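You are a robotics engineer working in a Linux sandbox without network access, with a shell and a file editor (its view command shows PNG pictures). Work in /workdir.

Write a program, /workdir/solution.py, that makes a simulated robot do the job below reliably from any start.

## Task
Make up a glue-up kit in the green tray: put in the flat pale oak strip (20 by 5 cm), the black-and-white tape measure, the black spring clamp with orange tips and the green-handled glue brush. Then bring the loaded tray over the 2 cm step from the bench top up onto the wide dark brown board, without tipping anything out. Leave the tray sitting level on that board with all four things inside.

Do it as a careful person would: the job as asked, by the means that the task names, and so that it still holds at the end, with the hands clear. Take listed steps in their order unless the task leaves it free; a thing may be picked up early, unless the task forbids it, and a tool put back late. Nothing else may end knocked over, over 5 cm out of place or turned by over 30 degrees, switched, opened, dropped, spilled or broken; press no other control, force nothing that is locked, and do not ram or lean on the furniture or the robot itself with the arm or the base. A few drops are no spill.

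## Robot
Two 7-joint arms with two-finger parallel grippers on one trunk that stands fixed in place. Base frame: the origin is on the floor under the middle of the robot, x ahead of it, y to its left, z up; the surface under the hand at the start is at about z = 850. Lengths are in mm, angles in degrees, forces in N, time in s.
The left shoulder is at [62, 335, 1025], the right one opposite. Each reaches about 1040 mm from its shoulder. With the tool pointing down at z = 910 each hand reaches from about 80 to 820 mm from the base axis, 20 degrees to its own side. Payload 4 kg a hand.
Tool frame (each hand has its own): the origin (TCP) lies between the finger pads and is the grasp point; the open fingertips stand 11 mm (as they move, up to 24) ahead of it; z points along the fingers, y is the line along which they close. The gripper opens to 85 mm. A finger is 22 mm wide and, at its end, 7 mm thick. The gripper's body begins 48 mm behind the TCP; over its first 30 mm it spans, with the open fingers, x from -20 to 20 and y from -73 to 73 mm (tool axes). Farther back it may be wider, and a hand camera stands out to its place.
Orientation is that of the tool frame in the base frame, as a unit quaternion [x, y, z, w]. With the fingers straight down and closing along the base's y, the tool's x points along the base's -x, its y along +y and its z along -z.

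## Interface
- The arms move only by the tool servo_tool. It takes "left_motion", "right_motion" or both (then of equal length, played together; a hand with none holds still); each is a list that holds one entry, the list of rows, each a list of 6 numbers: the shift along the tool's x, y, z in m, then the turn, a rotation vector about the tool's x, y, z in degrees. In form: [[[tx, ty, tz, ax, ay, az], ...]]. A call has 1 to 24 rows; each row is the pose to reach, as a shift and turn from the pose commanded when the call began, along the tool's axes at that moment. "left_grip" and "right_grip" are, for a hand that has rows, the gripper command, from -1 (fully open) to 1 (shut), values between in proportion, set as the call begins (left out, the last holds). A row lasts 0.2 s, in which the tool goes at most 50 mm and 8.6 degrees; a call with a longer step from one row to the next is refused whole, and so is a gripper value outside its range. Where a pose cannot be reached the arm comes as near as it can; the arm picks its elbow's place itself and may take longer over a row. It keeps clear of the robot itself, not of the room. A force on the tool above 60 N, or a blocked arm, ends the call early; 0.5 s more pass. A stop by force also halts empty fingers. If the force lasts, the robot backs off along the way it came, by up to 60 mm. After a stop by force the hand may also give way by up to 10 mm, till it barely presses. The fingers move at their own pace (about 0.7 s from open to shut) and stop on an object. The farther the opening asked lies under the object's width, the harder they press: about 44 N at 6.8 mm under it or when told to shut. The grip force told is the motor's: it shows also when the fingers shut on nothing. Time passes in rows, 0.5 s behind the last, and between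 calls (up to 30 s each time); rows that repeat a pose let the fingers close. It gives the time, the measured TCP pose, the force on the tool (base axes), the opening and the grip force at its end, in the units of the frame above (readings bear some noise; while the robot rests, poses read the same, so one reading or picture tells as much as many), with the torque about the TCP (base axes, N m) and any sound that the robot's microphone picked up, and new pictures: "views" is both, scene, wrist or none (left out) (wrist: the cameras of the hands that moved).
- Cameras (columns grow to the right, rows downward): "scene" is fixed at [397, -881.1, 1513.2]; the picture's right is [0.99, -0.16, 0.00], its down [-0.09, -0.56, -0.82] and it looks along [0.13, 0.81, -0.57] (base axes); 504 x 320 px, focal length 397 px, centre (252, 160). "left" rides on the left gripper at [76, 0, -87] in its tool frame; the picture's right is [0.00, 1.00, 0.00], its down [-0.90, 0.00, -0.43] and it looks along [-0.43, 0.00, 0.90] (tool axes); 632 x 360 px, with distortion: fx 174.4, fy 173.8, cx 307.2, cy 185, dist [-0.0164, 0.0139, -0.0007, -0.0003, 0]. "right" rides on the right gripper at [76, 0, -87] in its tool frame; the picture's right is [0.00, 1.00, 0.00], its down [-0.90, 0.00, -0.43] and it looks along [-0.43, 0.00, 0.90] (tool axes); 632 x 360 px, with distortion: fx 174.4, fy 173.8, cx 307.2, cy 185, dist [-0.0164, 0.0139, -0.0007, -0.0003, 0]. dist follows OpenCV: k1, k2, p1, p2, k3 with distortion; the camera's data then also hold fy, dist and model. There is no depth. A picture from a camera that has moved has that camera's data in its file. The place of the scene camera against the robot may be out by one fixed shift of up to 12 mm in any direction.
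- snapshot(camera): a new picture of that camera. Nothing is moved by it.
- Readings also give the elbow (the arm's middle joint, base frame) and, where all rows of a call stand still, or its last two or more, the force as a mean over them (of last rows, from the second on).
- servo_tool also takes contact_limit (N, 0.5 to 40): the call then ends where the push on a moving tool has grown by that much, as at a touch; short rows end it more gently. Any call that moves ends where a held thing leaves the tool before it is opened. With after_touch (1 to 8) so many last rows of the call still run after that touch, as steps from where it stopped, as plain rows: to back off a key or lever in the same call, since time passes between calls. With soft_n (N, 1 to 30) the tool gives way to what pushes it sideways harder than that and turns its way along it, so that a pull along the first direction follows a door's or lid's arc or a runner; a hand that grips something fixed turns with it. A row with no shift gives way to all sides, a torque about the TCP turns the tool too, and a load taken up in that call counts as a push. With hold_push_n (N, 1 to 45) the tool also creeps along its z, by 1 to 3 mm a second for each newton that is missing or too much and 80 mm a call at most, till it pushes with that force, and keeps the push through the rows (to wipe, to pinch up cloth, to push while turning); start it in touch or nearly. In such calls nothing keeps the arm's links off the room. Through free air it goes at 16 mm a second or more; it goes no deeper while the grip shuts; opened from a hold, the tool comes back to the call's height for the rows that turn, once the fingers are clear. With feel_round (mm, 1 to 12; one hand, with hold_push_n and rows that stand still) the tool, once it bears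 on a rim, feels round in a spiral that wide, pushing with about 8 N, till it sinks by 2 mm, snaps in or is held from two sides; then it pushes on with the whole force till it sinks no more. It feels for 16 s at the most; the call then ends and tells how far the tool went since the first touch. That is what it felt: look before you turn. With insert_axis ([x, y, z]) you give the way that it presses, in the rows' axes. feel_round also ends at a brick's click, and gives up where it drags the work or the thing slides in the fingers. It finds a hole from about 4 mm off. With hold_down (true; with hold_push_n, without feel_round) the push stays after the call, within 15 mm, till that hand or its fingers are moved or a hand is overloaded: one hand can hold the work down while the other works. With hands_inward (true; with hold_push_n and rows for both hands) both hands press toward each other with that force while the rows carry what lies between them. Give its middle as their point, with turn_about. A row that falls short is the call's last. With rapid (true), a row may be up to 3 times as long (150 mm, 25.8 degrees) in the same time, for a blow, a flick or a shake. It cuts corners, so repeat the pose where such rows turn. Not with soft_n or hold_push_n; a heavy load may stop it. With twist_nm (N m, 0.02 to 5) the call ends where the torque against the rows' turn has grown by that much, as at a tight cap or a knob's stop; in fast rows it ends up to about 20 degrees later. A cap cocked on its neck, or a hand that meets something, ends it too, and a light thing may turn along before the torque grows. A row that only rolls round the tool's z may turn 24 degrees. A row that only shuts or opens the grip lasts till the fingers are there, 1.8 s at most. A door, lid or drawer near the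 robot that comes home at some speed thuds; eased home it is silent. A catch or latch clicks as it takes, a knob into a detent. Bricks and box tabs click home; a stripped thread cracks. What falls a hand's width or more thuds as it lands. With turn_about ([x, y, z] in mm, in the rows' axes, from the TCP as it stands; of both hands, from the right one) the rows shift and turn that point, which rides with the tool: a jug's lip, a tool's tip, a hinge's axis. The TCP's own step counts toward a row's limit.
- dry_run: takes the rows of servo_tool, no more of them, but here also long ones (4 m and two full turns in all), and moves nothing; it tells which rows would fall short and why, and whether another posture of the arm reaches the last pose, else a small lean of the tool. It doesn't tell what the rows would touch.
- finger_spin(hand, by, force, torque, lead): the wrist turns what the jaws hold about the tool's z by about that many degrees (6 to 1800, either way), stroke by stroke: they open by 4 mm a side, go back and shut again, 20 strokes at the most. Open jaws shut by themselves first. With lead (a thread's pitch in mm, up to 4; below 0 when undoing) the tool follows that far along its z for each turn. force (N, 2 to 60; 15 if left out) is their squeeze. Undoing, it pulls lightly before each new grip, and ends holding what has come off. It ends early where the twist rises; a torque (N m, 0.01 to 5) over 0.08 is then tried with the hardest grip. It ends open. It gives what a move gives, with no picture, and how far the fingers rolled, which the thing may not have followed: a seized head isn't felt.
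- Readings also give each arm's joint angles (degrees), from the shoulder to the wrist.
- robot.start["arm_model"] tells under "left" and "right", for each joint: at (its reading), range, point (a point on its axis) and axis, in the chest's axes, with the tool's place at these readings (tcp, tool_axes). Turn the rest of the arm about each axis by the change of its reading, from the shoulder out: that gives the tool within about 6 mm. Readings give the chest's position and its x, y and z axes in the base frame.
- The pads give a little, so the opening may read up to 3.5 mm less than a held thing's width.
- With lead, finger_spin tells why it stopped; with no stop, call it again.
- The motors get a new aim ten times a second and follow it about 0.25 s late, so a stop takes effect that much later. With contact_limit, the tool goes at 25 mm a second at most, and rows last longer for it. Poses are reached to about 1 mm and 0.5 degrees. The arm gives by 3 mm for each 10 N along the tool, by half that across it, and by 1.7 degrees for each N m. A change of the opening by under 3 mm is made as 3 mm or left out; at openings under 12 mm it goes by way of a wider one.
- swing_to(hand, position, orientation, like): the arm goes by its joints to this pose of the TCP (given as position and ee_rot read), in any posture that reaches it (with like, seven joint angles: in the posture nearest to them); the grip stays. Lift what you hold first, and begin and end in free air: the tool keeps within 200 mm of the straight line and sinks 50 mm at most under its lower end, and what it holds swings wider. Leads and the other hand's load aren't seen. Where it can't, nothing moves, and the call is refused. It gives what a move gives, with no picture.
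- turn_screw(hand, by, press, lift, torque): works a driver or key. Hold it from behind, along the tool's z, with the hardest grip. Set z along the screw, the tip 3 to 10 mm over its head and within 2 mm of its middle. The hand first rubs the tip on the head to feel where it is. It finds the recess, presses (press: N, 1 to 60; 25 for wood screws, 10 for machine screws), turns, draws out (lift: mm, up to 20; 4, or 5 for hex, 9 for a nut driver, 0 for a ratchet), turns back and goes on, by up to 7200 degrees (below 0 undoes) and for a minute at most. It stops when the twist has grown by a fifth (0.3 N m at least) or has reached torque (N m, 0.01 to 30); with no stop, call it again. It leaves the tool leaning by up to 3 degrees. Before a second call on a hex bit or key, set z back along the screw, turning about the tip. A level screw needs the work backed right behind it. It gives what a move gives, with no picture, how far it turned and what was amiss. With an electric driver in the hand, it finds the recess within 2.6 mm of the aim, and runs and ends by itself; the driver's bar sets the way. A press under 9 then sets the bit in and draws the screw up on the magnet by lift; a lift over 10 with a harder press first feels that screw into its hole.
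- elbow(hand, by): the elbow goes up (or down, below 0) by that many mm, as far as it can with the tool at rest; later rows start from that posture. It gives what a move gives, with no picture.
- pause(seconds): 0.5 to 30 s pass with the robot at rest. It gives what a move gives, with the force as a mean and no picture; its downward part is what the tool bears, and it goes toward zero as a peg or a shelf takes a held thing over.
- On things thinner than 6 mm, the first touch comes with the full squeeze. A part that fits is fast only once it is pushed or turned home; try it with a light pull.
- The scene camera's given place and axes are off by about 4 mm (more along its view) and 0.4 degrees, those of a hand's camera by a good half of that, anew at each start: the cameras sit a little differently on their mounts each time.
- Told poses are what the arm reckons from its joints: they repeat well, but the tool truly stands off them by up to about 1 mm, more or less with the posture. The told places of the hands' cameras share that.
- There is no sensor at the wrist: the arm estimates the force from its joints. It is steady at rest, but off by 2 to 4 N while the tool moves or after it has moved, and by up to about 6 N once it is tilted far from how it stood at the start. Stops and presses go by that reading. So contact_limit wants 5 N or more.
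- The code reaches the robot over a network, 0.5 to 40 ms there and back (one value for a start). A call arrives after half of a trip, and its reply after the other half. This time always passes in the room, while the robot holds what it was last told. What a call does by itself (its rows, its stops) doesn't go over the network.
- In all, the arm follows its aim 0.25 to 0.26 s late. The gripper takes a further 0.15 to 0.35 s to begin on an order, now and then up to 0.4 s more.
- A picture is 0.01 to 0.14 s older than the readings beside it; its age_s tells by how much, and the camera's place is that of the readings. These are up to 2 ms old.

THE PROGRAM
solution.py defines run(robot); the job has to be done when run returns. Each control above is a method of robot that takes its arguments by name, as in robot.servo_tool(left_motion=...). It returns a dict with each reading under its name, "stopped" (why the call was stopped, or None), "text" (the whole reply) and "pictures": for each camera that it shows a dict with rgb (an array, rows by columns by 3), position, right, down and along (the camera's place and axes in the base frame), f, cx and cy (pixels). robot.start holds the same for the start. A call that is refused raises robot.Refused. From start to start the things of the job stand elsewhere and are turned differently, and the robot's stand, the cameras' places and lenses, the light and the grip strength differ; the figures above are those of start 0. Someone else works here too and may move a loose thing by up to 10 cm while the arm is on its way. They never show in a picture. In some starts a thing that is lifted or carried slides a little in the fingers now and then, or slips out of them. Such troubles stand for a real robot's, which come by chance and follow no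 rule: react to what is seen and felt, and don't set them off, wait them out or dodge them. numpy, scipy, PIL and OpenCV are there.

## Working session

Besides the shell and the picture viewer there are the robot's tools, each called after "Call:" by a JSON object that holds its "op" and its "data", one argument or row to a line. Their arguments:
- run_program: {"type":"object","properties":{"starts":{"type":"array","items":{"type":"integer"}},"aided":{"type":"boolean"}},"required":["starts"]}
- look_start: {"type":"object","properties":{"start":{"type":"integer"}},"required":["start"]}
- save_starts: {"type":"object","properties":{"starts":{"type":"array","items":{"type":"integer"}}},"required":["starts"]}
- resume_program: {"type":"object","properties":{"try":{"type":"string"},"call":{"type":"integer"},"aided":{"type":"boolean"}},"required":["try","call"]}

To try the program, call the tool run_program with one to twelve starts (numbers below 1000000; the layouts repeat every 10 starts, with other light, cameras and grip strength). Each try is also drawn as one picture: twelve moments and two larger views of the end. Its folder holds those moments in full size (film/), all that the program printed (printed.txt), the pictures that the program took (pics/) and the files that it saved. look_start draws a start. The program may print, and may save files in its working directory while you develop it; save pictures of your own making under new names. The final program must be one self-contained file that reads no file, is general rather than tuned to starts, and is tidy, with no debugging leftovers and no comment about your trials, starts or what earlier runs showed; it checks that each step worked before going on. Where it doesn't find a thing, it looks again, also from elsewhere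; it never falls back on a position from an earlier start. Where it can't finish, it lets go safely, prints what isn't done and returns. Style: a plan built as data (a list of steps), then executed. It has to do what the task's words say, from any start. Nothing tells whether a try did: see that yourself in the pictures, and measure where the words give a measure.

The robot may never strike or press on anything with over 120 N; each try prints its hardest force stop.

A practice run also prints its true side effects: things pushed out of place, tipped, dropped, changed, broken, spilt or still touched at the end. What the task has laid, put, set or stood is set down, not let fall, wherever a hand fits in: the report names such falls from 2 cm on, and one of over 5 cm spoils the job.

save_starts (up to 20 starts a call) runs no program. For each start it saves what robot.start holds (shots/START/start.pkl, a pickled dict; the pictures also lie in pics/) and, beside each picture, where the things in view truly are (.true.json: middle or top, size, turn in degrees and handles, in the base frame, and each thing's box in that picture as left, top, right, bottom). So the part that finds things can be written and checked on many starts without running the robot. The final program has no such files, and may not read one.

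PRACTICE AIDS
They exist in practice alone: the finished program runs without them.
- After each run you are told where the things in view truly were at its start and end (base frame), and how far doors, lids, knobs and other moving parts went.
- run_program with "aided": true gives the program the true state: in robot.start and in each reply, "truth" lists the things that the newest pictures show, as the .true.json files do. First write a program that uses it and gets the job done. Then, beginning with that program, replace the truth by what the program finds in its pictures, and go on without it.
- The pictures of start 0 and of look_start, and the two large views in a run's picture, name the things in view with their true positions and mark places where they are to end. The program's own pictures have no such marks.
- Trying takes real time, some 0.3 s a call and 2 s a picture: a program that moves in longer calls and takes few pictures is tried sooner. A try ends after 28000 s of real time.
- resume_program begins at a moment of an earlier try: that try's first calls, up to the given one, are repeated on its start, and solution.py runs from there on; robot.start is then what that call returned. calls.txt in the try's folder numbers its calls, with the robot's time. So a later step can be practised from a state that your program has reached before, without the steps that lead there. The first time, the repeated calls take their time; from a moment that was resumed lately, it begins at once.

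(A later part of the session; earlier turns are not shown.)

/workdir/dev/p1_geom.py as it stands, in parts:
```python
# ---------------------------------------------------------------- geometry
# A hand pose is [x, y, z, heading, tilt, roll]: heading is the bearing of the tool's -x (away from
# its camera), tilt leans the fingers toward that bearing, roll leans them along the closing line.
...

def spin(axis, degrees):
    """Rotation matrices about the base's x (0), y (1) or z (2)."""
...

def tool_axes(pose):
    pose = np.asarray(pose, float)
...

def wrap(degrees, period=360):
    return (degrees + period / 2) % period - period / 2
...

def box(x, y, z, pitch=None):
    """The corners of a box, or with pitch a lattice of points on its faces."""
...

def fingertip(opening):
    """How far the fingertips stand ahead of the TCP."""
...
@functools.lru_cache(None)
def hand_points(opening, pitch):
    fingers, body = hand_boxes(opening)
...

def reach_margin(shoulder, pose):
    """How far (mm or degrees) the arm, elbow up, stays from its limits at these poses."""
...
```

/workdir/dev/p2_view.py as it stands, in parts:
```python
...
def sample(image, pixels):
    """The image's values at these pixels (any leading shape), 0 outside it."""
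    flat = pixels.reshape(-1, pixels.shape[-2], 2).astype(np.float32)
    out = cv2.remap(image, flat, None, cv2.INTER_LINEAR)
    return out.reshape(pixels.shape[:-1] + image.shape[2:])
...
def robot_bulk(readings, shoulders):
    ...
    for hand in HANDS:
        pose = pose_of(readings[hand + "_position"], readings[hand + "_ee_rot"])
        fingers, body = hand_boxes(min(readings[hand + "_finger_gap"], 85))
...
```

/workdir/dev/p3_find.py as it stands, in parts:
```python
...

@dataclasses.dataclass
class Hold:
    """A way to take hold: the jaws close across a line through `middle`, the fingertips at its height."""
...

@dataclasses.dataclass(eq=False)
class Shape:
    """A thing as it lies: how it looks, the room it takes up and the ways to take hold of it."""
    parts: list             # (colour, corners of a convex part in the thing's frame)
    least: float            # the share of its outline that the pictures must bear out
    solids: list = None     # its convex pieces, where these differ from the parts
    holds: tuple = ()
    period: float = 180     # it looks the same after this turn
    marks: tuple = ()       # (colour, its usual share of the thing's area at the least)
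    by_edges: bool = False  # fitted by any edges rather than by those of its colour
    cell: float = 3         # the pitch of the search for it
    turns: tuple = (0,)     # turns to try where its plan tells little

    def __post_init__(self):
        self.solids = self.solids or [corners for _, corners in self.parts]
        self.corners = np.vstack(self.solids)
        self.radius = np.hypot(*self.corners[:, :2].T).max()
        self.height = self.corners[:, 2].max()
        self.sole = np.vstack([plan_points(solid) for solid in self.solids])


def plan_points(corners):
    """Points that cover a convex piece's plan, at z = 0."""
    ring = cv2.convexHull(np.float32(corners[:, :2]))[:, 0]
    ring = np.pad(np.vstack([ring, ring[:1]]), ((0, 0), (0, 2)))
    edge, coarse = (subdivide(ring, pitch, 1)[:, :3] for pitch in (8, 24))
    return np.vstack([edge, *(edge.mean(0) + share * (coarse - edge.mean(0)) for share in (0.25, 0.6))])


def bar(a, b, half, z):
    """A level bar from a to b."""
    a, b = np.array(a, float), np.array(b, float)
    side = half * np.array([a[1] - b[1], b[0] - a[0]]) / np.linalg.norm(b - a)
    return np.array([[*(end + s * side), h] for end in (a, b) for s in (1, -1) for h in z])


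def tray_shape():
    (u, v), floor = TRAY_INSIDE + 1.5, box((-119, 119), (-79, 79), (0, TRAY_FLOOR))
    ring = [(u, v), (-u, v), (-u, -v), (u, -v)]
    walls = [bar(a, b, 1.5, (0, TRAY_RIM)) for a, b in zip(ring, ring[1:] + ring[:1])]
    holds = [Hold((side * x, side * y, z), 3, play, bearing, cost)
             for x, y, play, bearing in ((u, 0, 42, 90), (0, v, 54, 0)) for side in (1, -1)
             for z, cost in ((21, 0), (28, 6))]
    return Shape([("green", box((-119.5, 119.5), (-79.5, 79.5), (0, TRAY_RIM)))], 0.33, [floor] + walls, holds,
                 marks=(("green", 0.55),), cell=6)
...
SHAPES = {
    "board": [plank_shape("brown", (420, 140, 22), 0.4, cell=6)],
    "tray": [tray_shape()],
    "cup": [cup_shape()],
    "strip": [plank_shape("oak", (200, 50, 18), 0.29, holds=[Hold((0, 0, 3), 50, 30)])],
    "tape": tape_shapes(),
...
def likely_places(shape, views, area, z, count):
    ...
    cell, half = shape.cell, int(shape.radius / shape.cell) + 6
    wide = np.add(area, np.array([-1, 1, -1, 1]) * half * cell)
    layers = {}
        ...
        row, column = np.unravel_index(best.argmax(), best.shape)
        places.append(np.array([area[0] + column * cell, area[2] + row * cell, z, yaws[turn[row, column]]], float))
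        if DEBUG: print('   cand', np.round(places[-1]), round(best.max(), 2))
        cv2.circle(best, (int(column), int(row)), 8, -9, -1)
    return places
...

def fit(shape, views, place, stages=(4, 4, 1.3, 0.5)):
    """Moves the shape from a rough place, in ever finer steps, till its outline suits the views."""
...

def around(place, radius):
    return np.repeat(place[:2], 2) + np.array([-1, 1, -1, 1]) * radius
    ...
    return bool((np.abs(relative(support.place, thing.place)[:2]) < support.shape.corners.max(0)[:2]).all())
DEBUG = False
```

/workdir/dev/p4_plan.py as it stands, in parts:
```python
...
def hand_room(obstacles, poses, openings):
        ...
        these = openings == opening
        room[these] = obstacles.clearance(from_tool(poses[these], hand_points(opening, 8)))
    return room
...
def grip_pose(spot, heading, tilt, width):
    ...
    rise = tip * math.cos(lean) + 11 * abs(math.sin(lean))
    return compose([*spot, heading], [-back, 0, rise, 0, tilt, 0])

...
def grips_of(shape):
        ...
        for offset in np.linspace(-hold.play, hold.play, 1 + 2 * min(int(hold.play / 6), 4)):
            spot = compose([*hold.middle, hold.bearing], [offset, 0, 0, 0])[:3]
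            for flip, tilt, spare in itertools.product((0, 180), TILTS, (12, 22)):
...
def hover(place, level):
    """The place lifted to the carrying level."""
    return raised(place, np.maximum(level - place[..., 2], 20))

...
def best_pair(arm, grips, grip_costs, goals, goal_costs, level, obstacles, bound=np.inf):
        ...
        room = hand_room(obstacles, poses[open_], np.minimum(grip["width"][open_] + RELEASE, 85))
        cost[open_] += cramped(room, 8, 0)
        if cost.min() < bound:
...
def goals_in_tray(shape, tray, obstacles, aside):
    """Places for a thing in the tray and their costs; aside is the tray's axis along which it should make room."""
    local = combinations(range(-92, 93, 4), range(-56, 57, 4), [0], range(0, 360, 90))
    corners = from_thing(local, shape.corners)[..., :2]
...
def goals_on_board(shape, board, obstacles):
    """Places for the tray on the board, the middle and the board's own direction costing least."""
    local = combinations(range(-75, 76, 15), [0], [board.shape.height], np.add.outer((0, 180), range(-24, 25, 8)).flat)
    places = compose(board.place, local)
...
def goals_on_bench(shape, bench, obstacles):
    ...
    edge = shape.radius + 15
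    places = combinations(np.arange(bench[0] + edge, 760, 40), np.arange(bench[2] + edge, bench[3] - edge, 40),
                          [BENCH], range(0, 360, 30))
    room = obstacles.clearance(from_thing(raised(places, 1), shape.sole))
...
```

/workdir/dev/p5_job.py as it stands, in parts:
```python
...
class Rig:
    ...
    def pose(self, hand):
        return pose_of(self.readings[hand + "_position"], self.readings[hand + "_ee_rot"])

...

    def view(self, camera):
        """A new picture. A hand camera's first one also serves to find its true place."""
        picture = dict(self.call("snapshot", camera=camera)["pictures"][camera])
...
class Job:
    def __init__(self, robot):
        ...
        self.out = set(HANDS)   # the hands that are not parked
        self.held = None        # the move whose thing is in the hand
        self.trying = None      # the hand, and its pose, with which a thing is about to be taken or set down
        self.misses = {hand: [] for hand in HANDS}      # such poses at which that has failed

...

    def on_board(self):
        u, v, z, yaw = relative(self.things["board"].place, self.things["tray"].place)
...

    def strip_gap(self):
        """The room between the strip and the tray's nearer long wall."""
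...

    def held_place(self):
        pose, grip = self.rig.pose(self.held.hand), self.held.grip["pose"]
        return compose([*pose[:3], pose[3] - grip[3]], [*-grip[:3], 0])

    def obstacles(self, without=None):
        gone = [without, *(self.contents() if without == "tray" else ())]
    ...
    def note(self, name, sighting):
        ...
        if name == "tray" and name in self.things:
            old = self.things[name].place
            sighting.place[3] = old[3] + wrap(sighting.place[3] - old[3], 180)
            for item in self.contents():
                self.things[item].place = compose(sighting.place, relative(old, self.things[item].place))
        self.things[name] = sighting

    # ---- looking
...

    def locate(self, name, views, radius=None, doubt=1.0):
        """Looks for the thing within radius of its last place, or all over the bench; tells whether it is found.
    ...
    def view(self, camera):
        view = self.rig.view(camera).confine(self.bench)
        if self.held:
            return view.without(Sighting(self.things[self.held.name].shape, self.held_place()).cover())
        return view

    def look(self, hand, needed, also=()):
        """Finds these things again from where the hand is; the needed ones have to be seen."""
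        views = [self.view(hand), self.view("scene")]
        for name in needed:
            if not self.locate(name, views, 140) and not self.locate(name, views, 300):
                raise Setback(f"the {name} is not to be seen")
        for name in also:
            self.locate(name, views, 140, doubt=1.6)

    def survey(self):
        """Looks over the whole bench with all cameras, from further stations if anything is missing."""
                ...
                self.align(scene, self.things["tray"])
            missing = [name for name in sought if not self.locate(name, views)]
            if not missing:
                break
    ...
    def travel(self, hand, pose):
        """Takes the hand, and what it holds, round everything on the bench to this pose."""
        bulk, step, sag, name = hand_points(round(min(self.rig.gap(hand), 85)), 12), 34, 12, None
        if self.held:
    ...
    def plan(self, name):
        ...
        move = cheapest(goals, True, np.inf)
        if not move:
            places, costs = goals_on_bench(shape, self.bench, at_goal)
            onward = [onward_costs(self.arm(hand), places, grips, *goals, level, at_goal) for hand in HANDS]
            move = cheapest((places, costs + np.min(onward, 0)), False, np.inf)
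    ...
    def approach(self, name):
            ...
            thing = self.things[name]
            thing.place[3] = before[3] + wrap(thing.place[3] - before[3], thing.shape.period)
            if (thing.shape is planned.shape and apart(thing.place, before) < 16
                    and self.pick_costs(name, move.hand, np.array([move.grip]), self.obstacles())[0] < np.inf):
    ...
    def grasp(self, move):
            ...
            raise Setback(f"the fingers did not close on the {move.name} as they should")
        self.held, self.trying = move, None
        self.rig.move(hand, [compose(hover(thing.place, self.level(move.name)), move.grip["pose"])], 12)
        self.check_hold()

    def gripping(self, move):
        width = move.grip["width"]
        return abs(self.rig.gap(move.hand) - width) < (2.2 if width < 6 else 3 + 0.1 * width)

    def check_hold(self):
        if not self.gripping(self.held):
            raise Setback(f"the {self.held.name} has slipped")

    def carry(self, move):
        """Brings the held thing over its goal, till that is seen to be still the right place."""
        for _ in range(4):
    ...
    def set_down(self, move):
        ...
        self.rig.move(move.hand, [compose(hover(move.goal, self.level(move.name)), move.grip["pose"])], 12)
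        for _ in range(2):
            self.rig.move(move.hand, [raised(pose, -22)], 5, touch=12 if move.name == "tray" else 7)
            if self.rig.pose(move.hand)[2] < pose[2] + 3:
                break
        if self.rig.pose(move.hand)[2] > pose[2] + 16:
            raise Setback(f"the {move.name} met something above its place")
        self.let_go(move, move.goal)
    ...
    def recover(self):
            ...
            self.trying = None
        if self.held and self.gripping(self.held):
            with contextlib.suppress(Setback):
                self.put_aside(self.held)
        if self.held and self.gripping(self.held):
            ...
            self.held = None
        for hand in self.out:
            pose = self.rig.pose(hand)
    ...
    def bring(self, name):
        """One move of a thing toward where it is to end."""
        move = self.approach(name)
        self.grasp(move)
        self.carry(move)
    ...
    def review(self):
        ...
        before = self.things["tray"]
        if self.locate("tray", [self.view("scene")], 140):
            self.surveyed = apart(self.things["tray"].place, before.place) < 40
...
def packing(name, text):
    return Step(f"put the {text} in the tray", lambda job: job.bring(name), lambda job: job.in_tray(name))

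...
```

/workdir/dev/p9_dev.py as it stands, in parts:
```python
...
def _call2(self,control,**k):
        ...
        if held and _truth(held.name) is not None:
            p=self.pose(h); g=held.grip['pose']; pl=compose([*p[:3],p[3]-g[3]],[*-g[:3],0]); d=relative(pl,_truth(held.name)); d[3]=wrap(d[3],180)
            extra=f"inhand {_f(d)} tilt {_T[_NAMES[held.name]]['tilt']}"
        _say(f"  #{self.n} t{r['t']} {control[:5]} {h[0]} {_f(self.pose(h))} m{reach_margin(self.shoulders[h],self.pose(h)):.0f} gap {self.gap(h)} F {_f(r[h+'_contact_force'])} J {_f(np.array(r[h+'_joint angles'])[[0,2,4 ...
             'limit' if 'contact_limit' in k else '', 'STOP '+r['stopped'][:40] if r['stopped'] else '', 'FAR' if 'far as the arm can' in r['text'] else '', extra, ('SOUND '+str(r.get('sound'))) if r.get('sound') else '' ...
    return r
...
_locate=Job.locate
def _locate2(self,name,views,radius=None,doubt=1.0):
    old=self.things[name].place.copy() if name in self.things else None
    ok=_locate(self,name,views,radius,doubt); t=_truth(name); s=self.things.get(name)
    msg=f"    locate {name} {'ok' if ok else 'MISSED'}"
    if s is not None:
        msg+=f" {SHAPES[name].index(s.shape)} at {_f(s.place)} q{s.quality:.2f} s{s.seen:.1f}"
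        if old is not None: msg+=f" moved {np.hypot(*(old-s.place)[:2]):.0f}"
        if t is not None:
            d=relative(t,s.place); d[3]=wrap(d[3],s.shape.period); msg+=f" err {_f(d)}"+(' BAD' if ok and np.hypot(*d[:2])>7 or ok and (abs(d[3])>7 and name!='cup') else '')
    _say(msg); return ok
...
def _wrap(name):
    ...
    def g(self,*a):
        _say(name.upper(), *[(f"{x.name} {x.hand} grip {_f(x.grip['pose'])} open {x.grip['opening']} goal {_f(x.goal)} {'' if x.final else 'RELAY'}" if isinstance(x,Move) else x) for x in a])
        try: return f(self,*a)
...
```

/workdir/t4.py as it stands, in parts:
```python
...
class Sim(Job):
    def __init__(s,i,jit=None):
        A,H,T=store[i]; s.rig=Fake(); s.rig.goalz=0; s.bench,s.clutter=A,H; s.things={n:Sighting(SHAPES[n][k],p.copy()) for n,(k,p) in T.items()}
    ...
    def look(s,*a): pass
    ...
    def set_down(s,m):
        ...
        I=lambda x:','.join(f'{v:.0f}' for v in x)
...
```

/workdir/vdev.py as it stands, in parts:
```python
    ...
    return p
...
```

View /workdir/runs/013_start50/film.png

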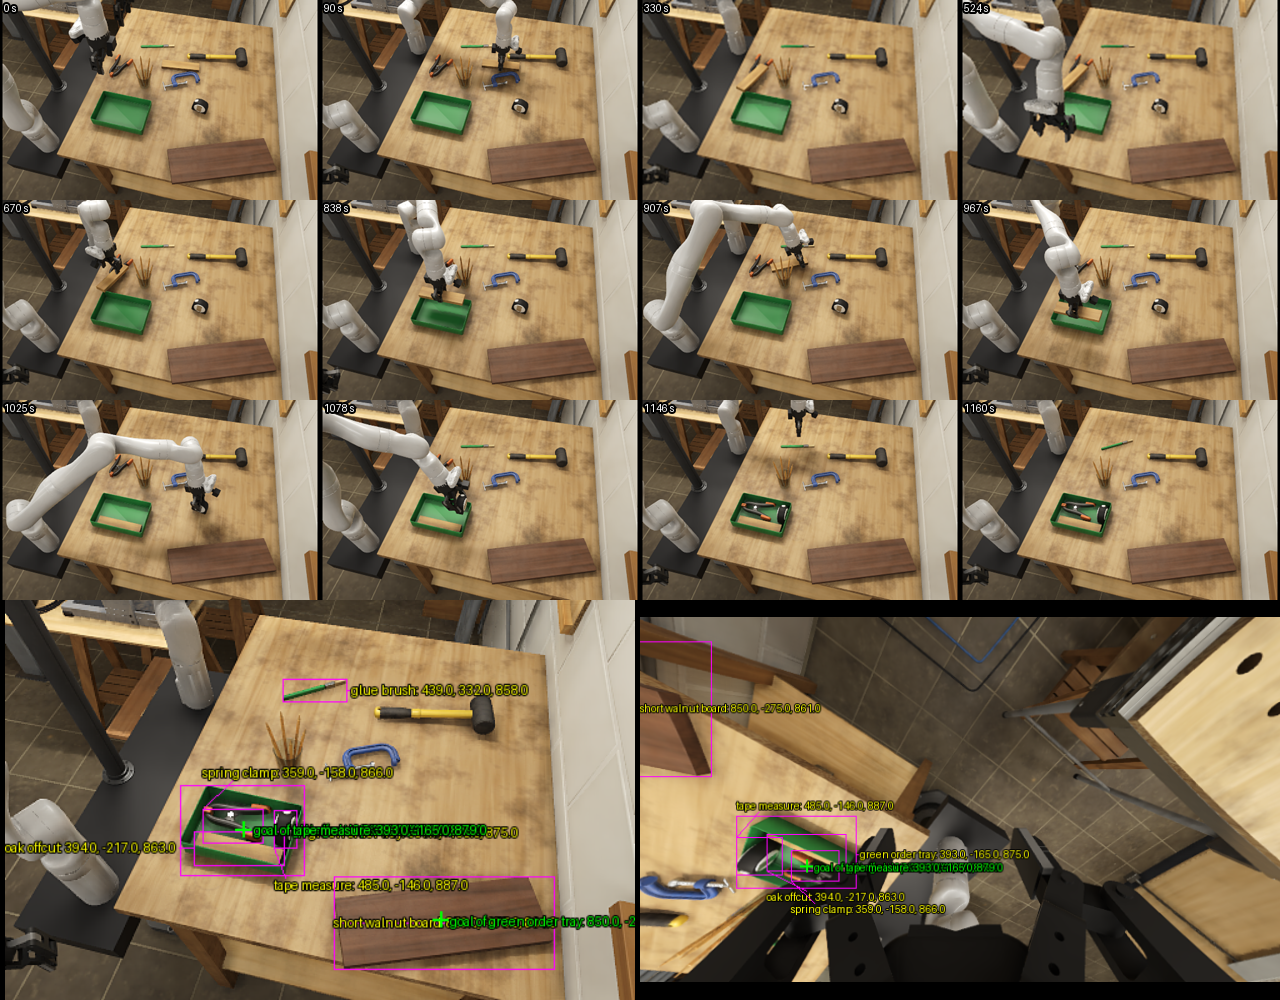

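```bash
cd /workdir; f(){ sed -E 's/ J [-0-9.,]+//; s/ t[0-9.]+ servo//; s/STOP stopped in row//' | grep -v snap | cut -c1-150; }; sed -n '476,478p;524,545p' runs/013_start50/dev.txt | f; echo; grep -n -E "^GRASP strip|locate strip|inhand" runs/013_start50/dev.txt | awk -F: '$1>545' | head -12 | f; echo == 52; grep -E "locate tape|^GRASP tape|APPROACH tape|SETBACK" runs/013_start52/dev.txt | f | head -14; grep -B7 "SETBACK in carry" runs/013_start52/dev.txt | cut -c1-150 | grep -v snap; echo == 54; grep -A45 "SETBACK in carry" runs/013_start54/dev.txt | grep -E "locate|^[A-Z]" | f
```

```text
    locate tray ok 0 at 391,-154,850,-0.2 q0.80 s0.9 moved 1 err 0.3,1.3,0.0,-0.2
GRASP strip left grip 0.0,0.0,24,180,0.0,0.0 open 72.0 goal 384,-194,854,-0.2 
  #327 l 493,198,944,30,0.0,0.1 m33 gap 72.0 F 1.3,-1.2,0.2     
  #328 l 491,198,873,30,0.0,0.1 m33 gap 72.0 F -0.2,-0.8,0.7 limit    
    locate strip ok 0 at 491,198,850,210 q0.63 s1.4 moved 1 err -1.7,0.9,0.0,-0.3
  #331 l 492,198,874,30,0.0,-0.4 m33 gap 50.1 F 0.3,-1.4,-0.5     
  #332 l 493,198,965,30,-0.3,0.1 m33 gap 50.1 F -0.5,-0.2,-1.9    inhand -1.5,0.3,-0.8,-0.0 tilt 1 
CARRY strip left grip 0.0,0.0,24,180,0.0,0.0 open 72.0 goal 384,-194,854,-0.2 
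  #333 l 282,80,964,123,-0.4,-0.1 m46 gap 50.1 F -0.9,-0.7,-0.8    inhand -0.8,-0.1,-0.1,0.2 tilt 0 
  #334 l 382,-194,964,-180,0.1,-0.5 m31 gap 50.1 F 0.0,-1.7,-2.3    inhand -1.4,0.5,-0.5,-0.0 tilt 0 
  #335 l 384,-194,965,179,-0.2,0.3 m32 gap 50.1 F 1.1,-0.8,-2.3    inhand -1.2,-0.2,-0.9,-0.4 tilt 1 
    locate tray ok 0 at 392,-154,850,-0.4 q0.79 s1.2 moved 0 err 0.8,1.3,0.0,-0.4
  #338 l 388,-114,964,180,0.2,-0.1 m40 gap 50.1 F 0.5,-0.7,-1.7    inhand -0.8,-0.3,-0.5,0.1 tilt 0 
    locate tray ok 0 at 392,-154,850,-0.4 q0.80 s1.2 moved 0 err 0.8,1.3,0.0,-0.4
SET_DOWN strip left grip 0.0,0.0,24,180,0.0,0.0 open 72.0 goal 388,-114,854,-0.4 
  #341 l 388,-114,965,179,0.2,0.0 m40 gap 50.1 F 0.9,-0.4,-1.0    inhand -0.9,-0.1,-0.1,-0.4 tilt 0 
  #342 l 388,-114,915,179,0.0,-0.3 m48 gap 50.1 F -0.5,-0.5,-0.1 limit  13 (left hand): the force  inhand -1.1,-0.3,0.2,-0.4 tilt 0 

546:  #343 l 388,-114,915,179,-0.2,-0.2 m48 gap 50.1 F 1.3,-1.1,1.2 limit  3 (left hand): the force   inhand -1.0,-0.3,0.2,-0.4 tilt 0 
549:  #344 l 388,-113,966,179,-0.2,-0.1 m40 gap 50.1 F 0.6,-1.0,-1.7    inhand -1.2,0.3,-0.5,-0.4 tilt 0 
551:  #345 l 288,49,964,-86,0.3,-0.0 m22 gap 50.1 F 0.3,-1.2,-0.8    inhand -1.2,-0.1,-1.0,0.3 tilt 0 
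552:  #346 l 493,203,965,-150,-0.1,-0.3 m49 gap 50.1 F -0.5,-2.3,-1.1    inhand -1.4,0.1,-8.0,-0.4 tilt 0 
554:  #347 l 492,203,965,-150,0.1,0.1 m50 gap 50.1 F 0.1,-0.8,-2.3    inhand -1.5,-0.3,-7.8,0.1 tilt 0 
555:  #348 l 493,203,881,-150,0.1,0.1 m39 gap 50.1 F 0.4,-0.3,-0.4 limit  20 (left hand): the force  inhand -1.2,-0.3,-7.0,0.1 tilt 0 
556:  #349 l 493,203,881,-150,-0.1,0.1 m38 gap 50.1 F 0.2,-1.0,1.9 limit  2 (left hand): the force   inhand -1.6,0.0,-7.0,0.1 tilt 0 
557:  #350 l 493,204,881,-150,-0.0,0.0 m39 gap 57.9 F 1.0,-0.9,0.0    inhand -1.1,0.1,-7.1,0.1 tilt 0 
577:    locate strip ok 0 at 493,204,850,30 q0.53 s4.0 moved 1 err -1.2,-0.9,0.0,0.0
587:    locate strip ok 0 at 493,203,850,30 q0.60 s1.9 moved 1 err -0.5,0.2,0.0,0.0
588:GRASP strip right grip -3.4,0.0,26,180,-15,0.0 open 72.0 goal 392,-114,854,-0.4 
593:    locate strip ok 0 at 432,174,850,30 q0.60 s1.0 moved 68 err 0.4,0.3,0.0,-0.3
== 52
    locate tape ok 0 at 681,-139,850,202 q0.48 s4.5 err 1.0,0.3,0.0,-0.1
APPROACH tape
    locate tape ok 0 at 680,-139,850,203 q0.49 s1.8 moved 1 err 2.2,-0.1,0.0,0.6
GRASP tape right grip 0.0,0.0,47,0.0,0.0,0.0 open 54.0 goal 543,-320,854,238 
    locate tape MISSED 0 at 680,-139,850,203 q0.49 s1.8 moved 0 err 2.2,-0.1,0.0,0.6
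    locate tape ok 0 at 536,-318,854,236 q0.38 s2.0 moved 5 err 3.2,-4.9,-0.5,-1.7
    locate tape ok 1 at 531,-307,854,260 q0.42 s1.5 moved 13 err -3.5,-15,-0.5,22 BAD
APPROACH tape
    locate tape ok 0 at 542,-318,854,64 q0.38 s2.0 moved 15 err 0.2,0.0,-0.5,5.5
    locate tape ok 0 at 537,-324,854,222 q0.37 s1.8 moved 8 err 7.8,-1.5,-0.5,-16 BAD
    locate tape ok 0 at 541,-321,854,68 q0.40 s1.7 moved 5 err 3.0,0.3,-0.5,9.5 BAD
    locate tape ok 0 at 536,-323,854,223 q0.38 s1.8 moved 5 err 7.5,-2.0,-0.5,-15 BAD
SETBACK in approach the tape is not where it was seen
    locate tape ok 0 at 541,-321,854,237 q0.46 s2.8 moved 6 err 3.0,0.2,-0.5,-0.5
    locate tray ok 0 at 621,-336,850,148 q0.68 s0.8 moved 1 err -0.1,0.4,0.0,0.2
  #153 t264.5 servo r 712,-416,897,-122,-35,0.2 m51 gap 2.9 F 0.0,1.5,-2.2 J -44,-51,11,56,70     
  #154 t265.9 servo r 712,-417,943,-122,-35,0.8 m47 gap 4.4 F 0.5,1.2,-8.0 J -44,-52,9.8,61,68    inhand -1.6,-0.7,-18,-0.3 tilt 4 
CARRY tray right grip -118,20,47,90,-35,0.0 open 25.0 goal 951,-157,872,88 
  #155 t270.6 servo r 926,-275,932,178,-33,-0.4 m8 gap 4.0 F 0.6,-0.2,-5.8 J 2.8,-11,15,58,-9.7    inhand -0.1,0.8,-13,-0.3 tilt 3 
  #156 t271.2 servo r 926,-275,927,179,-35,-0.1 m21 gap 3.6 F 0.2,0.0,-6.0 J 2.4,-10,16,51,-11    inhand -0.9,-0.9,-8.0,0.3 tilt 2 
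SETBACK in carry the right hand fell short
== 54
SETBACK in carry the tray has slipped
RECOVER
    locate tray ok 0 at 846,-358,872,181 q0.64 s1.5 moved 1 err 0.9,-0.7,0.0,0.1
    locate board ok 0 at 844,-366,850,0.9 q0.61 s1.7 moved 7 err -0.6,0.6,0.0,-0.1
    locate tray ok 0 at 846,-358,872,181 q0.65 s2.5 moved 0 err 0.9,-0.7,0.0,0.1
    locate strip MISSED 0 at 843,-306,876,181 q0.65 s1.9 moved 0 err 4.1,-103,-0.5,-0.2
    locate tape ok 0 at 923,-341,876,99 q0.46 s2.0 moved 153 err -1.1,-1.5,-0.5,6.9
    locate clamp ok 0 at 824,-332,876,179 q0.38 s2.0 moved 71 err -1.8,0.6,0.5,-1.4
    locate brush ok 0 at 866,-413,876,2.6 q0.39 s1.9 moved 105 err 6.1,-11,-18,1.6 BAD
    locate tray ok 0 at 846,-358,872,181 q0.66 s2.8 moved 0 err 1.4,-0.7,0.0,0.3
    locate board ok 0 at 844,-366,850,0.8 q0.63 s2.3 moved 0 err -0.6,0.6,0.0,-0.2
    locate tray ok 0 at 846,-358,872,181 q0.66 s3.8 moved 0 err 1.4,-0.7,0.0,0.3
    locate strip ok 0 at 868,-437,876,1.1 q0.44 s1.8 moved 134 err -19,28,-0.5,0.1 BAD
    locate tape ok 0 at 922,-341,876,98 q0.43 s3.2 moved 1 err -1.3,-1.1,-0.5,6.3
    locate clamp ok 0 at 824,-332,876,179 q0.32 s4.0 moved 0 err -2.3,0.7,0.5,-1.2
    locate brush MISSED 0 at 867,-413,876,2.8 q0.39 s1.9 moved 0 err 6.8,-11,-18,1.8
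APPROACH strip
SETBACK in approach neither hand can bring the strip to its place
RECOVER
```

```bash
cd /workdir; cp -r dev dev_v1; cat > ed.py <<'E'
def sub(f,a,b,n=1):
    s=open(f'/workdir/dev/{f}.py').read(); assert s.count(a)>=1,(f,a); assert n!=1 or s.count(a)==1,(f,a,s.count(a)); open(f'/workdir/dev/{f}.py','w').write(s.replace(a,b))
def between(f,a,b,new):
    """replaces from the start of a up to (not including) b"""
    s=open(f'/workdir/dev/{f}.py').read(); i=s.index(a); j=s.index(b,i+1) if b else len(s); open(f'/workdir/dev/{f}.py','w').write(s[:i]+new+s[j:])
E
python3 - <<'E'
from ed import *
between('p1_geom','# A hand pose is','def spin','''# A pose is [x, y, z, heading, tilt, roll]. A hand's heading is the bearing of the tool's -x (away from its
# camera), its tilt leans the fingers toward that bearing and its roll leans them along the closing line.
# A thing's pose, its place, is that of the middle of its underside.

''')
between('p1_geom','def tool_axes','def wrap','''def axes_of(pose):
    pose = np.asarray(pose, float)
    return spin(2, pose[..., 3]) @ spin(1, -pose[..., 4]) @ spin(0, pose[..., 5])


def tool_axes(pose):
    return axes_of(pose) * [-1, 1, -1]


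def pose_from(position, axes):
    angles = (np.arctan2(axes[..., 1, 0], axes[..., 0, 0]), np.arcsin(np.clip(axes[..., 2, 0], -1, 1)),
              np.arctan2(axes[..., 2, 1], axes[..., 2, 2]))
    return np.concatenate([position, np.degrees(np.stack(angles, -1))], -1)


def hand_pose(readings, hand):
    axes = Rotation.from_quat(readings[hand + "_ee_rot"]).as_matrix() * [-1, 1, -1]
    return pose_from(readings[hand + "_position"], axes)


def flat(x, y, z, heading=0):
    return np.array([x, y, z, heading, 0, 0], float)


def from_thing(place, points):
    """Points in a thing's own frame in the base frame, for one place or many."""
    return points @ np.swapaxes(axes_of(place), -1, -2) + place[..., None, :3]


def from_tool(pose, points):
    return from_thing(pose, points * [-1, 1, -1])


def compose(place, local):
    """Poses that are given in a thing's frame, in the base frame."""
    axes = axes_of(place)
    return pose_from(place[..., :3] + (axes @ local[..., :3, None])[..., 0], axes @ axes_of(local))


def relative(place, pose):
    """A pose that is given in the base frame, in a thing's frame."""
    axes = axes_of(place)
    return pose_from((pose[:3] - place[:3]) @ axes, axes.T @ axes_of(pose))


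''')
between('p1_geom','def box(','def fingertip','''def flat_places(xs, ys, z, headings):
    return combinations(xs, ys, [z], headings, [0], [0])


def box(x, y, z, pitch=None):
    """The corners of a box, or with pitch (one, or one for each axis) a lattice of points on its faces."""
    if pitch is None:
        return combinations(x, y, z)
    spans = np.array([x, y, z], float)
    points = combinations(*map(np.linspace, *spans.T, np.int32(np.ptp(spans, axis=1) / pitch) + 2))
    return points[((points == points.min(0)) | (points == points.max(0))).any(1)]


''')
between('p1_geom','def hand_points','def reach_margin','''def hand_points(opening, fine=True):
    """Points on the hand; the fine ones lie so close that a thin wall cannot pass between them."""
    fingers, body = hand_boxes(opening)
    return np.vstack([box(*b, (12, 3, 12) if fine else 13) for b in fingers[:6]]
                     + [box(*b, 30) for b in fingers[6:] + body])


''')
sub('p2_view','pose_of(readings[hand + "_position"], readings[hand + "_ee_rot"])','hand_pose(readings, hand)')
sub('p2_view','''    flat = pixels.reshape(-1, pixels.shape[-2], 2).astype(np.float32)
    out = cv2.remap(image, flat, None, cv2.INTER_LINEAR)''','''    out = cv2.remap(image, pixels.reshape(-1, pixels.shape[-2], 2).astype(np.float32), None, cv2.INTER_LINEAR)''')
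between('p3_find','    holds = [Hold((side * x','    return Shape([("green"','''    holds = [Hold((0, side * v, z), 3, 42, cost=cost) for side in (1, -1) for z, cost in ((14, 0), (20, 8))]
''')
sub('p3_find','places.append(np.array([area[0] + column * cell, area[2] + row * cell, z, yaws[turn[row, column]]], float))','places.append(flat(area[0] + column * cell, area[2] + row * cell, z, yaws[turn[row, column]]))')
sub('p3_find',"        if DEBUG: print('   cand', np.round(places[-1]), round(best.max(), 2))\n",'')
between('p3_find','def fit(','def around','''def fit(shape, views, place, stages=(4, 4, 1.3, 0.5), steps=SLIDES):
    """Moves the shape from a rough place, in ever finer steps, till its outline suits the views."""
    scale = np.append([1, 1, 1], 57 / np.array([shape.radius, shape.radius, max(shape.corners[:, 1].max(), 25)]))
    for step in stages:
        trials = place + steps * step * scale
        share, seen = agreement(shape, views, place, trials, 1.6 if step > 2 else 1.0)
        best = np.argmax(share - 1e-3 * step * np.abs(steps).sum(1))
        place = trials[best]
    sighting = Sighting(shape, place, share[best], seen)
    for colour, usual in shape.marks:
        sighting.quality *= min(colour_share(sighting, views, colour) / usual, 1)
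    return sighting


def colour_share(sighting, views, colour):
    """The share of the thing's area in the pictures that has this colour."""
    total, weights = 0, 1e-6
    corners = from_thing(sighting.place, sighting.shape.corners)
    for view in views:
        inside = footprint(view.pixels(corners), 0, 1, view.clear.shape) * view.mask(colour)
        total, weights = total + (inside * view.colour(colour)).sum(), weights + inside.sum()
    return total / weights


def best_first(sightings):
    return sorted(sightings, key=lambda sighting: -sighting.quality)


def level_sightings(shape, views, area, z):
    """Sightings of a shape that lies level at z, with its middle in this area."""
    found = []
    for place in likely_places(shape, views, area, z, 3):
        turned = best_first(fit(shape, views, place + flat(0, 0, 0, turn), (4,)) for turn in shape.turns)
        found.append(fit(shape, views, turned[0].place))
    return found


def leaning_sightings(shape, views, area):
    """Sightings of a shape that lies on or against other things in this area."""
    rough = [fit(shape, views, place + [0, 0, 0, 0, *lean], (4,))
             for z in BENCH + np.arange(4, 60, 12) for place in likely_places(shape, views, area, z, 3)
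             for lean in ((0, 0), (12, 0), (-12, 0), (0, 25), (0, -25))]
    better = [fit(shape, views, sighting.place, (5, 3, 3), LEANS) for sighting in best_first(rough)[:10]]
    found = [fit(shape, views, sighting.place, (3, 1.5, 1.5, 1.5, 0.7), LEANS) for sighting in best_first(better)[:4]]
    return [sighting for sighting in found if from_thing(sighting.place, shape.corners)[:, 2].min() > BENCH - 6]


''')
sub('p3_find','''@dataclasses.dataclass
class Sighting:''','''SLIDES = flat_places(range(-2, 3), range(-2, 3), 0, range(-2, 3))
LEANS = combinations(*[(-1, 0, 1)] * 6)


@dataclasses.dataclass(eq=False)
class Sighting:''')
sub('p3_find','\nDEBUG = False','')
sub('p3_find','(420, 140, 22), 0.4,','(420, 140, 22), 0.35,'); sub('p3_find','(200, 50, 18), 0.29,','(200, 50, 18), 0.33,')
# planning
sub('p4_plan','hand_points(opening, 8)','hand_points(opening)')
sub('p4_plan','compose([*spot, heading], [-back, 0, rise, 0, tilt, 0])','compose(flat(*spot, heading), np.array([-back, 0, rise, 0, tilt, 0]))')
sub('p4_plan','compose([*hold.middle, hold.bearing], [offset, 0, 0, 0])[:3]','compose(flat(*hold.middle, hold.bearing), flat(offset, 0, 0))[:3]')
sub('p4_plan','''    """The place lifted to the carrying level."""
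    return raised(place, np.maximum(level - place[..., 2], 20))''','''    """The place lifted to the carrying level, and set level."""
    return raised(place, np.maximum(level - place[..., 2], 20)) * [1, 1, 1, 1, 0, 0]''')
sub('p4_plan','combinations(range(-92, 93, 4), range(-56, 57, 4), [0], range(0, 360, 90))','flat_places(range(-92, 93, 4), range(-56, 57, 4), 0, range(0, 360, 90))')
sub('p4_plan','combinations(range(-75, 76, 15), [0], [board.shape.height], np.add','flat_places(range(-75, 76, 15), [0], board.shape.height, np.add')
sub('p4_plan','''combinations(np.arange(bench[0] + edge, 760, 40), np.arange(bench[2] + edge, bench[3] - edge, 40),
                          [BENCH], range''','''flat_places(np.arange(bench[0] + edge, 760, 40), np.arange(bench[2] + edge, bench[3] - edge, 40),
                         BENCH, range''')
sub('p4_plan','cost[open_] += cramped(room, 8, 0)','cost[open_] += 1.5 * cramped(room, 8, 1)')
# job
sub('p5_job','pose_of(self.readings[hand + "_position"], self.readings[hand + "_ee_rot"])','hand_pose(self.readings, hand)')
sub('p5_job','''        self.held = None        # the move whose thing is in the hand
''','''        self.held = None        # the move whose thing is in the hand
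        self.fallen = set()     # things that have slipped from the hand and not been taken up again
''')
between('p5_job','    def on_board','    def strip_gap','''    def packed(self, name):
        return self.in_tray(name) and name not in self.fallen

    def on_board(self):
        u, v, z, heading, *lean = relative(self.things["board"].place, self.things["tray"].place)
        return abs(u) < 95 and abs(v) < 20 and z > 15 and abs(wrap(heading, 180)) < 30 and math.hypot(*lean) < 3

''')
between('p5_job','    def held_place','    def obstacles','''    def held_place(self):
        return compose(self.rig.pose(self.held.hand), relative(self.held.grip["pose"], flat(0, 0, 0)))

''')
sub('p5_job','''            old = self.things[name].place
            sighting.place[3] = old[3] + wrap(sighting.place[3] - old[3], 180)
            for item in self.contents():
                self.things[item].place = compose(sighting.place, relative(old, self.things[item].place))
''','''            for item in self.contents():
                local = relative(self.things[name].place, self.things[item].place)
                self.things[item].place = compose(sighting.place, local)
''')
between('p5_job','    def locate','    def view(self, camera):\n        view = self.rig','''    def locate(self, name, views, nearby=False, leaning=False):
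        """Looks for the thing, all over the bench or nearby its last place; tells whether it is found.
        The simplest explanation is preferred: that it has stayed, else that it lies level."""
        last, supports, found = self.things.get(name), self.supports(name), {}
        near = overlap(self.bench, around(last.place, 140)) if last else None
        if name == "board" and last and "tray" in self.things and over(self.things["tray"], last):
            views = [view.without(self.things["tray"].cover()) for view in views]
        if last:
            found[fit(last.shape, views, last.place, (1.3, 0.5))] = 1.15
        for shape in SHAPES[name]:
            for support, z in [*supports, (None, BENCH)]:
                area = near if nearby else self.bench
                area = overlap(area, around(support.place, support.shape.radius)) if support else area
                found.update((sighting, 1) for sighting in level_sightings(shape, views, area, z)
                             if support is next((under for under, _ in supports if over(sighting, under)), None))
            if leaning and last:
                found.update(dict.fromkeys(leaning_sightings(shape, views, near), 0.87))

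        def credible(sighting):
            away = nearby and (sighting.shape is not last.shape or math.dist(sighting.place[:3], last.place[:3]) > 15)
            return sighting.seen > 0.3 and sighting.quality > sighting.shape.least * (1.5 if away else 1)

        best = max(filter(credible, found), key=lambda sighting: sighting.quality * found[sighting], default=None)
        if best and last and abs(wrap(best.place[3] - last.place[3])) > 90 and best.shape.period == 180:
            best.place = compose(best.place, flat(0, 0, 0, 180))
        if best:
            self.note(name, best)
        return bool(best)

''')
between('p5_job','        for name in needed:','    def survey','''        for name in (*needed, *also):
            if not self.locate(name, views, nearby=True) and name in needed:
                raise Setback(f"the {name} is not to be seen")

''')
sub('p5_job','''            missing = [name for name in sought if not self.locate(name, views)]
''','''            missing = [name for name in sought if not self.locate(name, views, leaning=name in self.fallen)]
            missing = [name for name in missing if not self.locate(name, views, leaning=True)]
''')
sub('p5_job','hand_points(round(min(self.rig.gap(hand), 85)), 12)','hand_points(round(min(self.rig.gap(hand), 85)), False)')
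sub('p5_job','''            thing.place[3] = before[3] + wrap(thing.place[3] - before[3], thing.shape.period)
''','')
between('p5_job','        self.held, self.trying = move, None','    def carry','''        self.held, self.trying = move, None
        self.fallen.discard(move.name)
        self.rig.move(hand, [compose(hover(thing.place, self.level(move.name)), move.grip["pose"])], 12)
        if not self.gripping(move):
            raise Setback(f"the {move.name} does not sit well in the fingers")

    def gripping(self, move):
        width = move.grip["width"]
        return abs(self.rig.gap(move.hand) - width) < (2 if width < 6 else 3 + 0.1 * width)

    def holding(self):
        return self.held is not None and self.rig.gap(self.held.hand) > 1.2

''')
sub('p5_job','''            self.check_hold()
            if not move.final:''','''            if not self.holding():
                raise Setback(f"the {move.name} has slipped")
            if not move.final:''')
sub('p5_job','''        for _ in range(2):
            self.rig.move(move.hand, [raised(pose, -22)], 5, touch=12 if move.name == "tray" else 7)
            if self.rig.pose(move.hand)[2] < pose[2] + 3:
                break
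        if self.rig.pose(move.hand)[2] > pose[2] + 16:
''','''        heights = [math.inf]
        while len(heights) < 3 or heights[-1] < heights[-2] - 2:
            self.rig.move(move.hand, [raised(pose, -22)], 5, touch=12 if move.name == "tray" else 7)
            heights.append(self.rig.pose(move.hand)[2] - pose[2])
            if heights[-1] < 3:
                break
        if heights[-1] > 18:
''')
between('p5_job','        if self.held and self.gripping(self.held):\n            with contextlib.suppress(Setback):\n                self.put_aside','        for hand in self.out:','''        if self.held:
            self.rig.grip(self.held.hand, 0)
        if self.holding():
            with contextlib.suppress(Setback):
                self.put_aside(self.held)
        if self.holding():
            with contextlib.suppress(Setback):
                self.rig.move(self.held.hand, [raised(self.rig.pose(self.held.hand), -220)], 9, touch=8)
        if self.held:
            x, y, _, heading = self.held_place()[:4]
            self.note(self.held.name, Sighting(self.things[self.held.name].shape, flat(x, y, BENCH, heading)))
            self.fallen.add(self.held.name)
            self.held = None
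''')
sub('p5_job','self.locate("tray", [self.view("scene")], 140)','self.locate("tray", [self.view("scene")], nearby=True)')
sub('p5_job','lambda job: job.in_tray(name))','lambda job: job.packed(name))')
sub('p5_job','''        """One move of a thing toward where it is to end."""
        move = self.approach(name)
''','''        """One move of a thing toward where it is to end. One that fell in is set down anew, if a hand fits in."""
        move = self.approach(name)
''')
sub('p5_job','''        if not move:
            raise Setback(f"neither hand can bring the {name} to its place")''','''        if not move:
            self.fallen.discard(name)
            raise Setback(f"neither hand can bring the {name} to its place")''')
sub('p3_find','''    wide = np.add(area,''','''    if min(area[1] - area[0], area[3] - area[2]) < 10:
        return []
    wide = np.add(area,''')
between('p5_job','@dataclasses.dataclass(eq=False)\nclass Step',None,'''@dataclasses.dataclass(eq=False)
class Step:
    text: str
    act: object
    done: object
    tries: int = 10
    needed: bool = True


def packing(name, text):
    return Step(f"put the {text} in the tray", lambda job: job.bring(name), lambda job: job.packed(name))


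PLAN = [
    Step("find the things on the bench", Job.survey, lambda job: job.surveyed, tries=30),
    packing("strip", "oak strip"),
    Step("slide the strip to the tray's side", Job.slide_strip,
         lambda job: job.strip_gap() < 8 or len(job.contents()) > 1, tries=2, needed=False),
    packing("tape", "tape measure"),
    packing("clamp", "spring clamp"),
    packing("brush", "glue brush"),
    Step("bring the tray up onto the board", lambda job: job.bring("tray"), Job.on_board),
    Step("take the hands clear and look at the result", Job.review, lambda job: job.reviewed),
]
MOST_SETBACKS_IN_A_ROW = 7


def run(robot):
    """Works at the first step that isn't done, till all are or one has used up its tries."""
    job, tried, failed = Job(robot), collections.Counter(), collections.Counter()
    while True:
        step = next((step for step in PLAN if not step.done(job) and (step.needed or tried[step] < step.tries)), None)
        if step is None:
            print("Done: the tray stands on the board with all four things in it.")
            return
        if tried[step] == step.tries or failed[step] == MOST_SETBACKS_IN_A_ROW:
            break
        tried[step] += 1
        try:
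            step.act(job)
            failed[step] = 0
        except Setback as setback:
            print(f"Setback while trying to {step.text}: {setback}")
            failed[step] += 1
            job.recover()
    with contextlib.suppress(Setback):
        job.park_all()
    for step in PLAN[PLAN.index(step):]:
        if step.needed:
            print("Not done:", step.text)
''')
# dev logger
sub('p9_dev',"p=np.array([*t['centre'][:2],t['foot_top_z'][0],t['yaw']],float)","p=flat(*t['centre'][:2],t['foot_top_z'][0],t['yaw'])")
sub('p9_dev',"compose(p,[0,-21.5,0,0])","compose(p,flat(0,-21.5,0))")
sub('p9_dev',"p=self.pose(h); g=held.grip['pose']; pl=compose([*p[:3],p[3]-g[3]],[*-g[:3],0]); d=relative(pl,_truth(held.name));","d=relative(_JOB[0].held_place(),_truth(held.name))[:4];")
sub('p9_dev',"def _locate2(self,name,views,radius=None,doubt=1.0):","def _locate2(self,name,views,**k):")
sub('p9_dev',"ok=_locate(self,name,views,radius,doubt)","ok=_locate(self,name,views,**k)")
sub('p9_dev',"d=relative(t,s.place);","d=relative(t,s.place)[:4];")
sub('p9_dev',"at {_f(s.place)}","at {_f(s.place if s.place[4:].any() else s.place[:4])}")
sub('p9_dev',"msg+=f\" err {_f(d)}\"+","msg+=f\" err {_f(d)}\"+(f\" TILT{_T[_NAMES[name]]['tilt']}\" if _T[_NAMES[name]]['tilt']>3 else '')+")
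sub('p9_dev',"r['stopped'][:40]","r['stopped'].split('):')[-1][:28 if 'contact_limit' in k else 150]")
sub('p9_dev',"grip {_f(x.grip['pose'])} open {x.grip['opening']} goal {_f(x.goal)}","grip {_f(x.grip['pose'][:5])} open {x.grip['opening']:.0f} goal {_f(x.goal[:4])}")
s=open('t4.py').read().replace("Sighting(SHAPES[n][k],p.copy())","Sighting(SHAPES[n][k],flat(*p))").replace("s.trying=None;","s.trying=None; s.fallen=set();").replace("if m.final else m.goal)})","[:4] if m.final else m.goal[:4])})"); open('t4.py','w').write(s)
s=open('vdev.py').read().replace("p=np.array([*t['centre'][:2],t['foot_top_z'][0],t['yaw']],float)","p=flat(*t['centre'][:2],t['foot_top_z'][0],t['yaw'])").replace("compose(p,[0,-21.5,0,0])","compose(p,flat(0,-21.5,0))"); open('vdev.py','w').write(s)
E
./build.sh dev; python3 t4.py 0 1 2 3 4 > a.txt & python3 t4.py 5 6 7 8 9 > b.txt; wait; cat a.txt b.txt | grep -v -E "brush|tape" | cut -c1-150; grep -h -E "brush|tape" a.txt b.txt | grep -E "SETB|RELAY|move|swing"
```

```text
1477 solution.py
0 10s
   strip l g(0,0,180,0) o12 r6 m49/46 ->(4,-12,4,-0) r8/12 [room35 up18 turn-6 2.9s]
   clamp l g(19,0,180,0) o22 r10 m27/42 ->(-12,-24,22,-0) r8/10 [room34 up0 turn103 3.2s]
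1 9s
   strip l g(-3,0,180,-15) o12 r4 m26/39 ->(4,12,4,180) r6/12 [room34 up10 turn-90 2.8s]
   clamp r g(19,0,0,0) o22 r12 m37/46 ->(-16,24,22,-0) r8/10 [room37 up0 turn-93 3.1s]
2 9s
   strip r g(-3,0,180,-15) o12 r4 m49/28 ->(-4,12,4,180) r6/12 [room50 up11 turn-37 2.7s]
   clamp r g(19,0,180,0) o22 r12 m17/50 ->(20,24,22,180) r7/9 [room29 up0 turn70 3.0s]
3 5s
   strip l g(3,0,0,-15) o22 r10 m45/42 ->(4,12,4,-0) r6/12 [room34 up1 turn4 2.7s]
   clamp r g(19,0,180,0) o22 r13 m46/42 ->(20,24,22,180) r8/10 [room-13 up0 turn-209 0.0s]
4 8s
   strip l g(3,0,0,-15) o22 r10 m42/14 ->(-0,12,4,-0) r8/16 [room36 up0 turn28 2.8s]
   clamp r g(19,0,180,0) o22 r11 m33/29 ->(-16,24,22,-0) r8/8 [room14 up0 turn-61 0.0s]
5 6s
   strip l g(0,0,0,0) o22 r10 m44/38 ->(0,12,4,0) r6/16 [room36 up0 turn16 3.1s]
   clamp l g(19,0,180,0) o22 r11 m27/33 ->(20,24,22,180) r8/10 [room67 up0 turn-129 0.0s]
6 10s
   strip l g(-8,0,180,0) o12 r6 m45/34 ->(4,12,4,-0) r7/12 [room42 up0 turn59 2.7s]
   clamp l g(19,0,180,0) o22 r12 m26/39 ->(28,24,22,-0) r8/10 [room123 up0 turn131 0.0s]
   tray  r g(9,-78,0,-35) o22 r10 m19/33 ->(0,0,22,180) r198/120 move-12 move-5 [room120 up0 turn128 0.0s]
7 12s
   strip l g(3,0,0,-15) o22 r10 m47/50 ->(-0,-12,4,-0) r6/16 [room35 up0 turn-4 2.6s]
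   clamp r g(19,0,180,0) o22 r8 m48/38 ->(28,-24,22,-0) r8/9 [room18 up1 turn65 3.0s]
   tray  r g(9,78,0,-35) o22 r10 m21/14 ->(0,0,22,8) r198/128 [room128 up0 turn22 0.0s]
8 11s
   strip l g(0,0,180,0) o12 r4 m49/19 ->(8,-12,4,-0) r8/8 [room34 up0 turn87 2.6s]
   clamp l g(19,0,0,0) o22 r11 m27/46 ->(-24,-24,22,-0) r8/9 [room32 up0 turn-38 3.2s]
9 13s
   strip l g(-8,0,180,0) o12 r6 m50/38 ->(-0,-12,4,180) r7/15 [room31 up0 turn-158 2.6s]
   clamp l g(22,0,0,-15) o22 r13 m31/40 ->(-28,24,4,-0) r2/7 [room38 up0 turn-24 3.4s]
   tray  r g(-4,78,180,-15) o12 r6 m11/50 ->(0,0,22,0) r198/138 move-16 move-8 [room72 up0 turn2 0.0s]
   SETBACK put the glue brush in the tray neither hand can bring the brush to its place
   SETBACK put the glue brush in the tray neither hand can bring the brush to its place
   SETBACK put the glue brush in the tray neither hand can bring the brush to its place
   SETBACK put the glue brush in the tray neither hand can bring the brush to its place
   SETBACK put the glue brush in the tray neither hand can bring the brush to its place
   SETBACK put the glue brush in the tray neither hand can bring the brush to its place
   tape  r g(0,0,0,0) o22 r7 m42/35 ->(-76,-24,4,90) r8/16 move-2 [room17 up0 turn-35 0.0s]
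   SETBACK put the glue brush in the tray neither hand can bring the brush to its place
```

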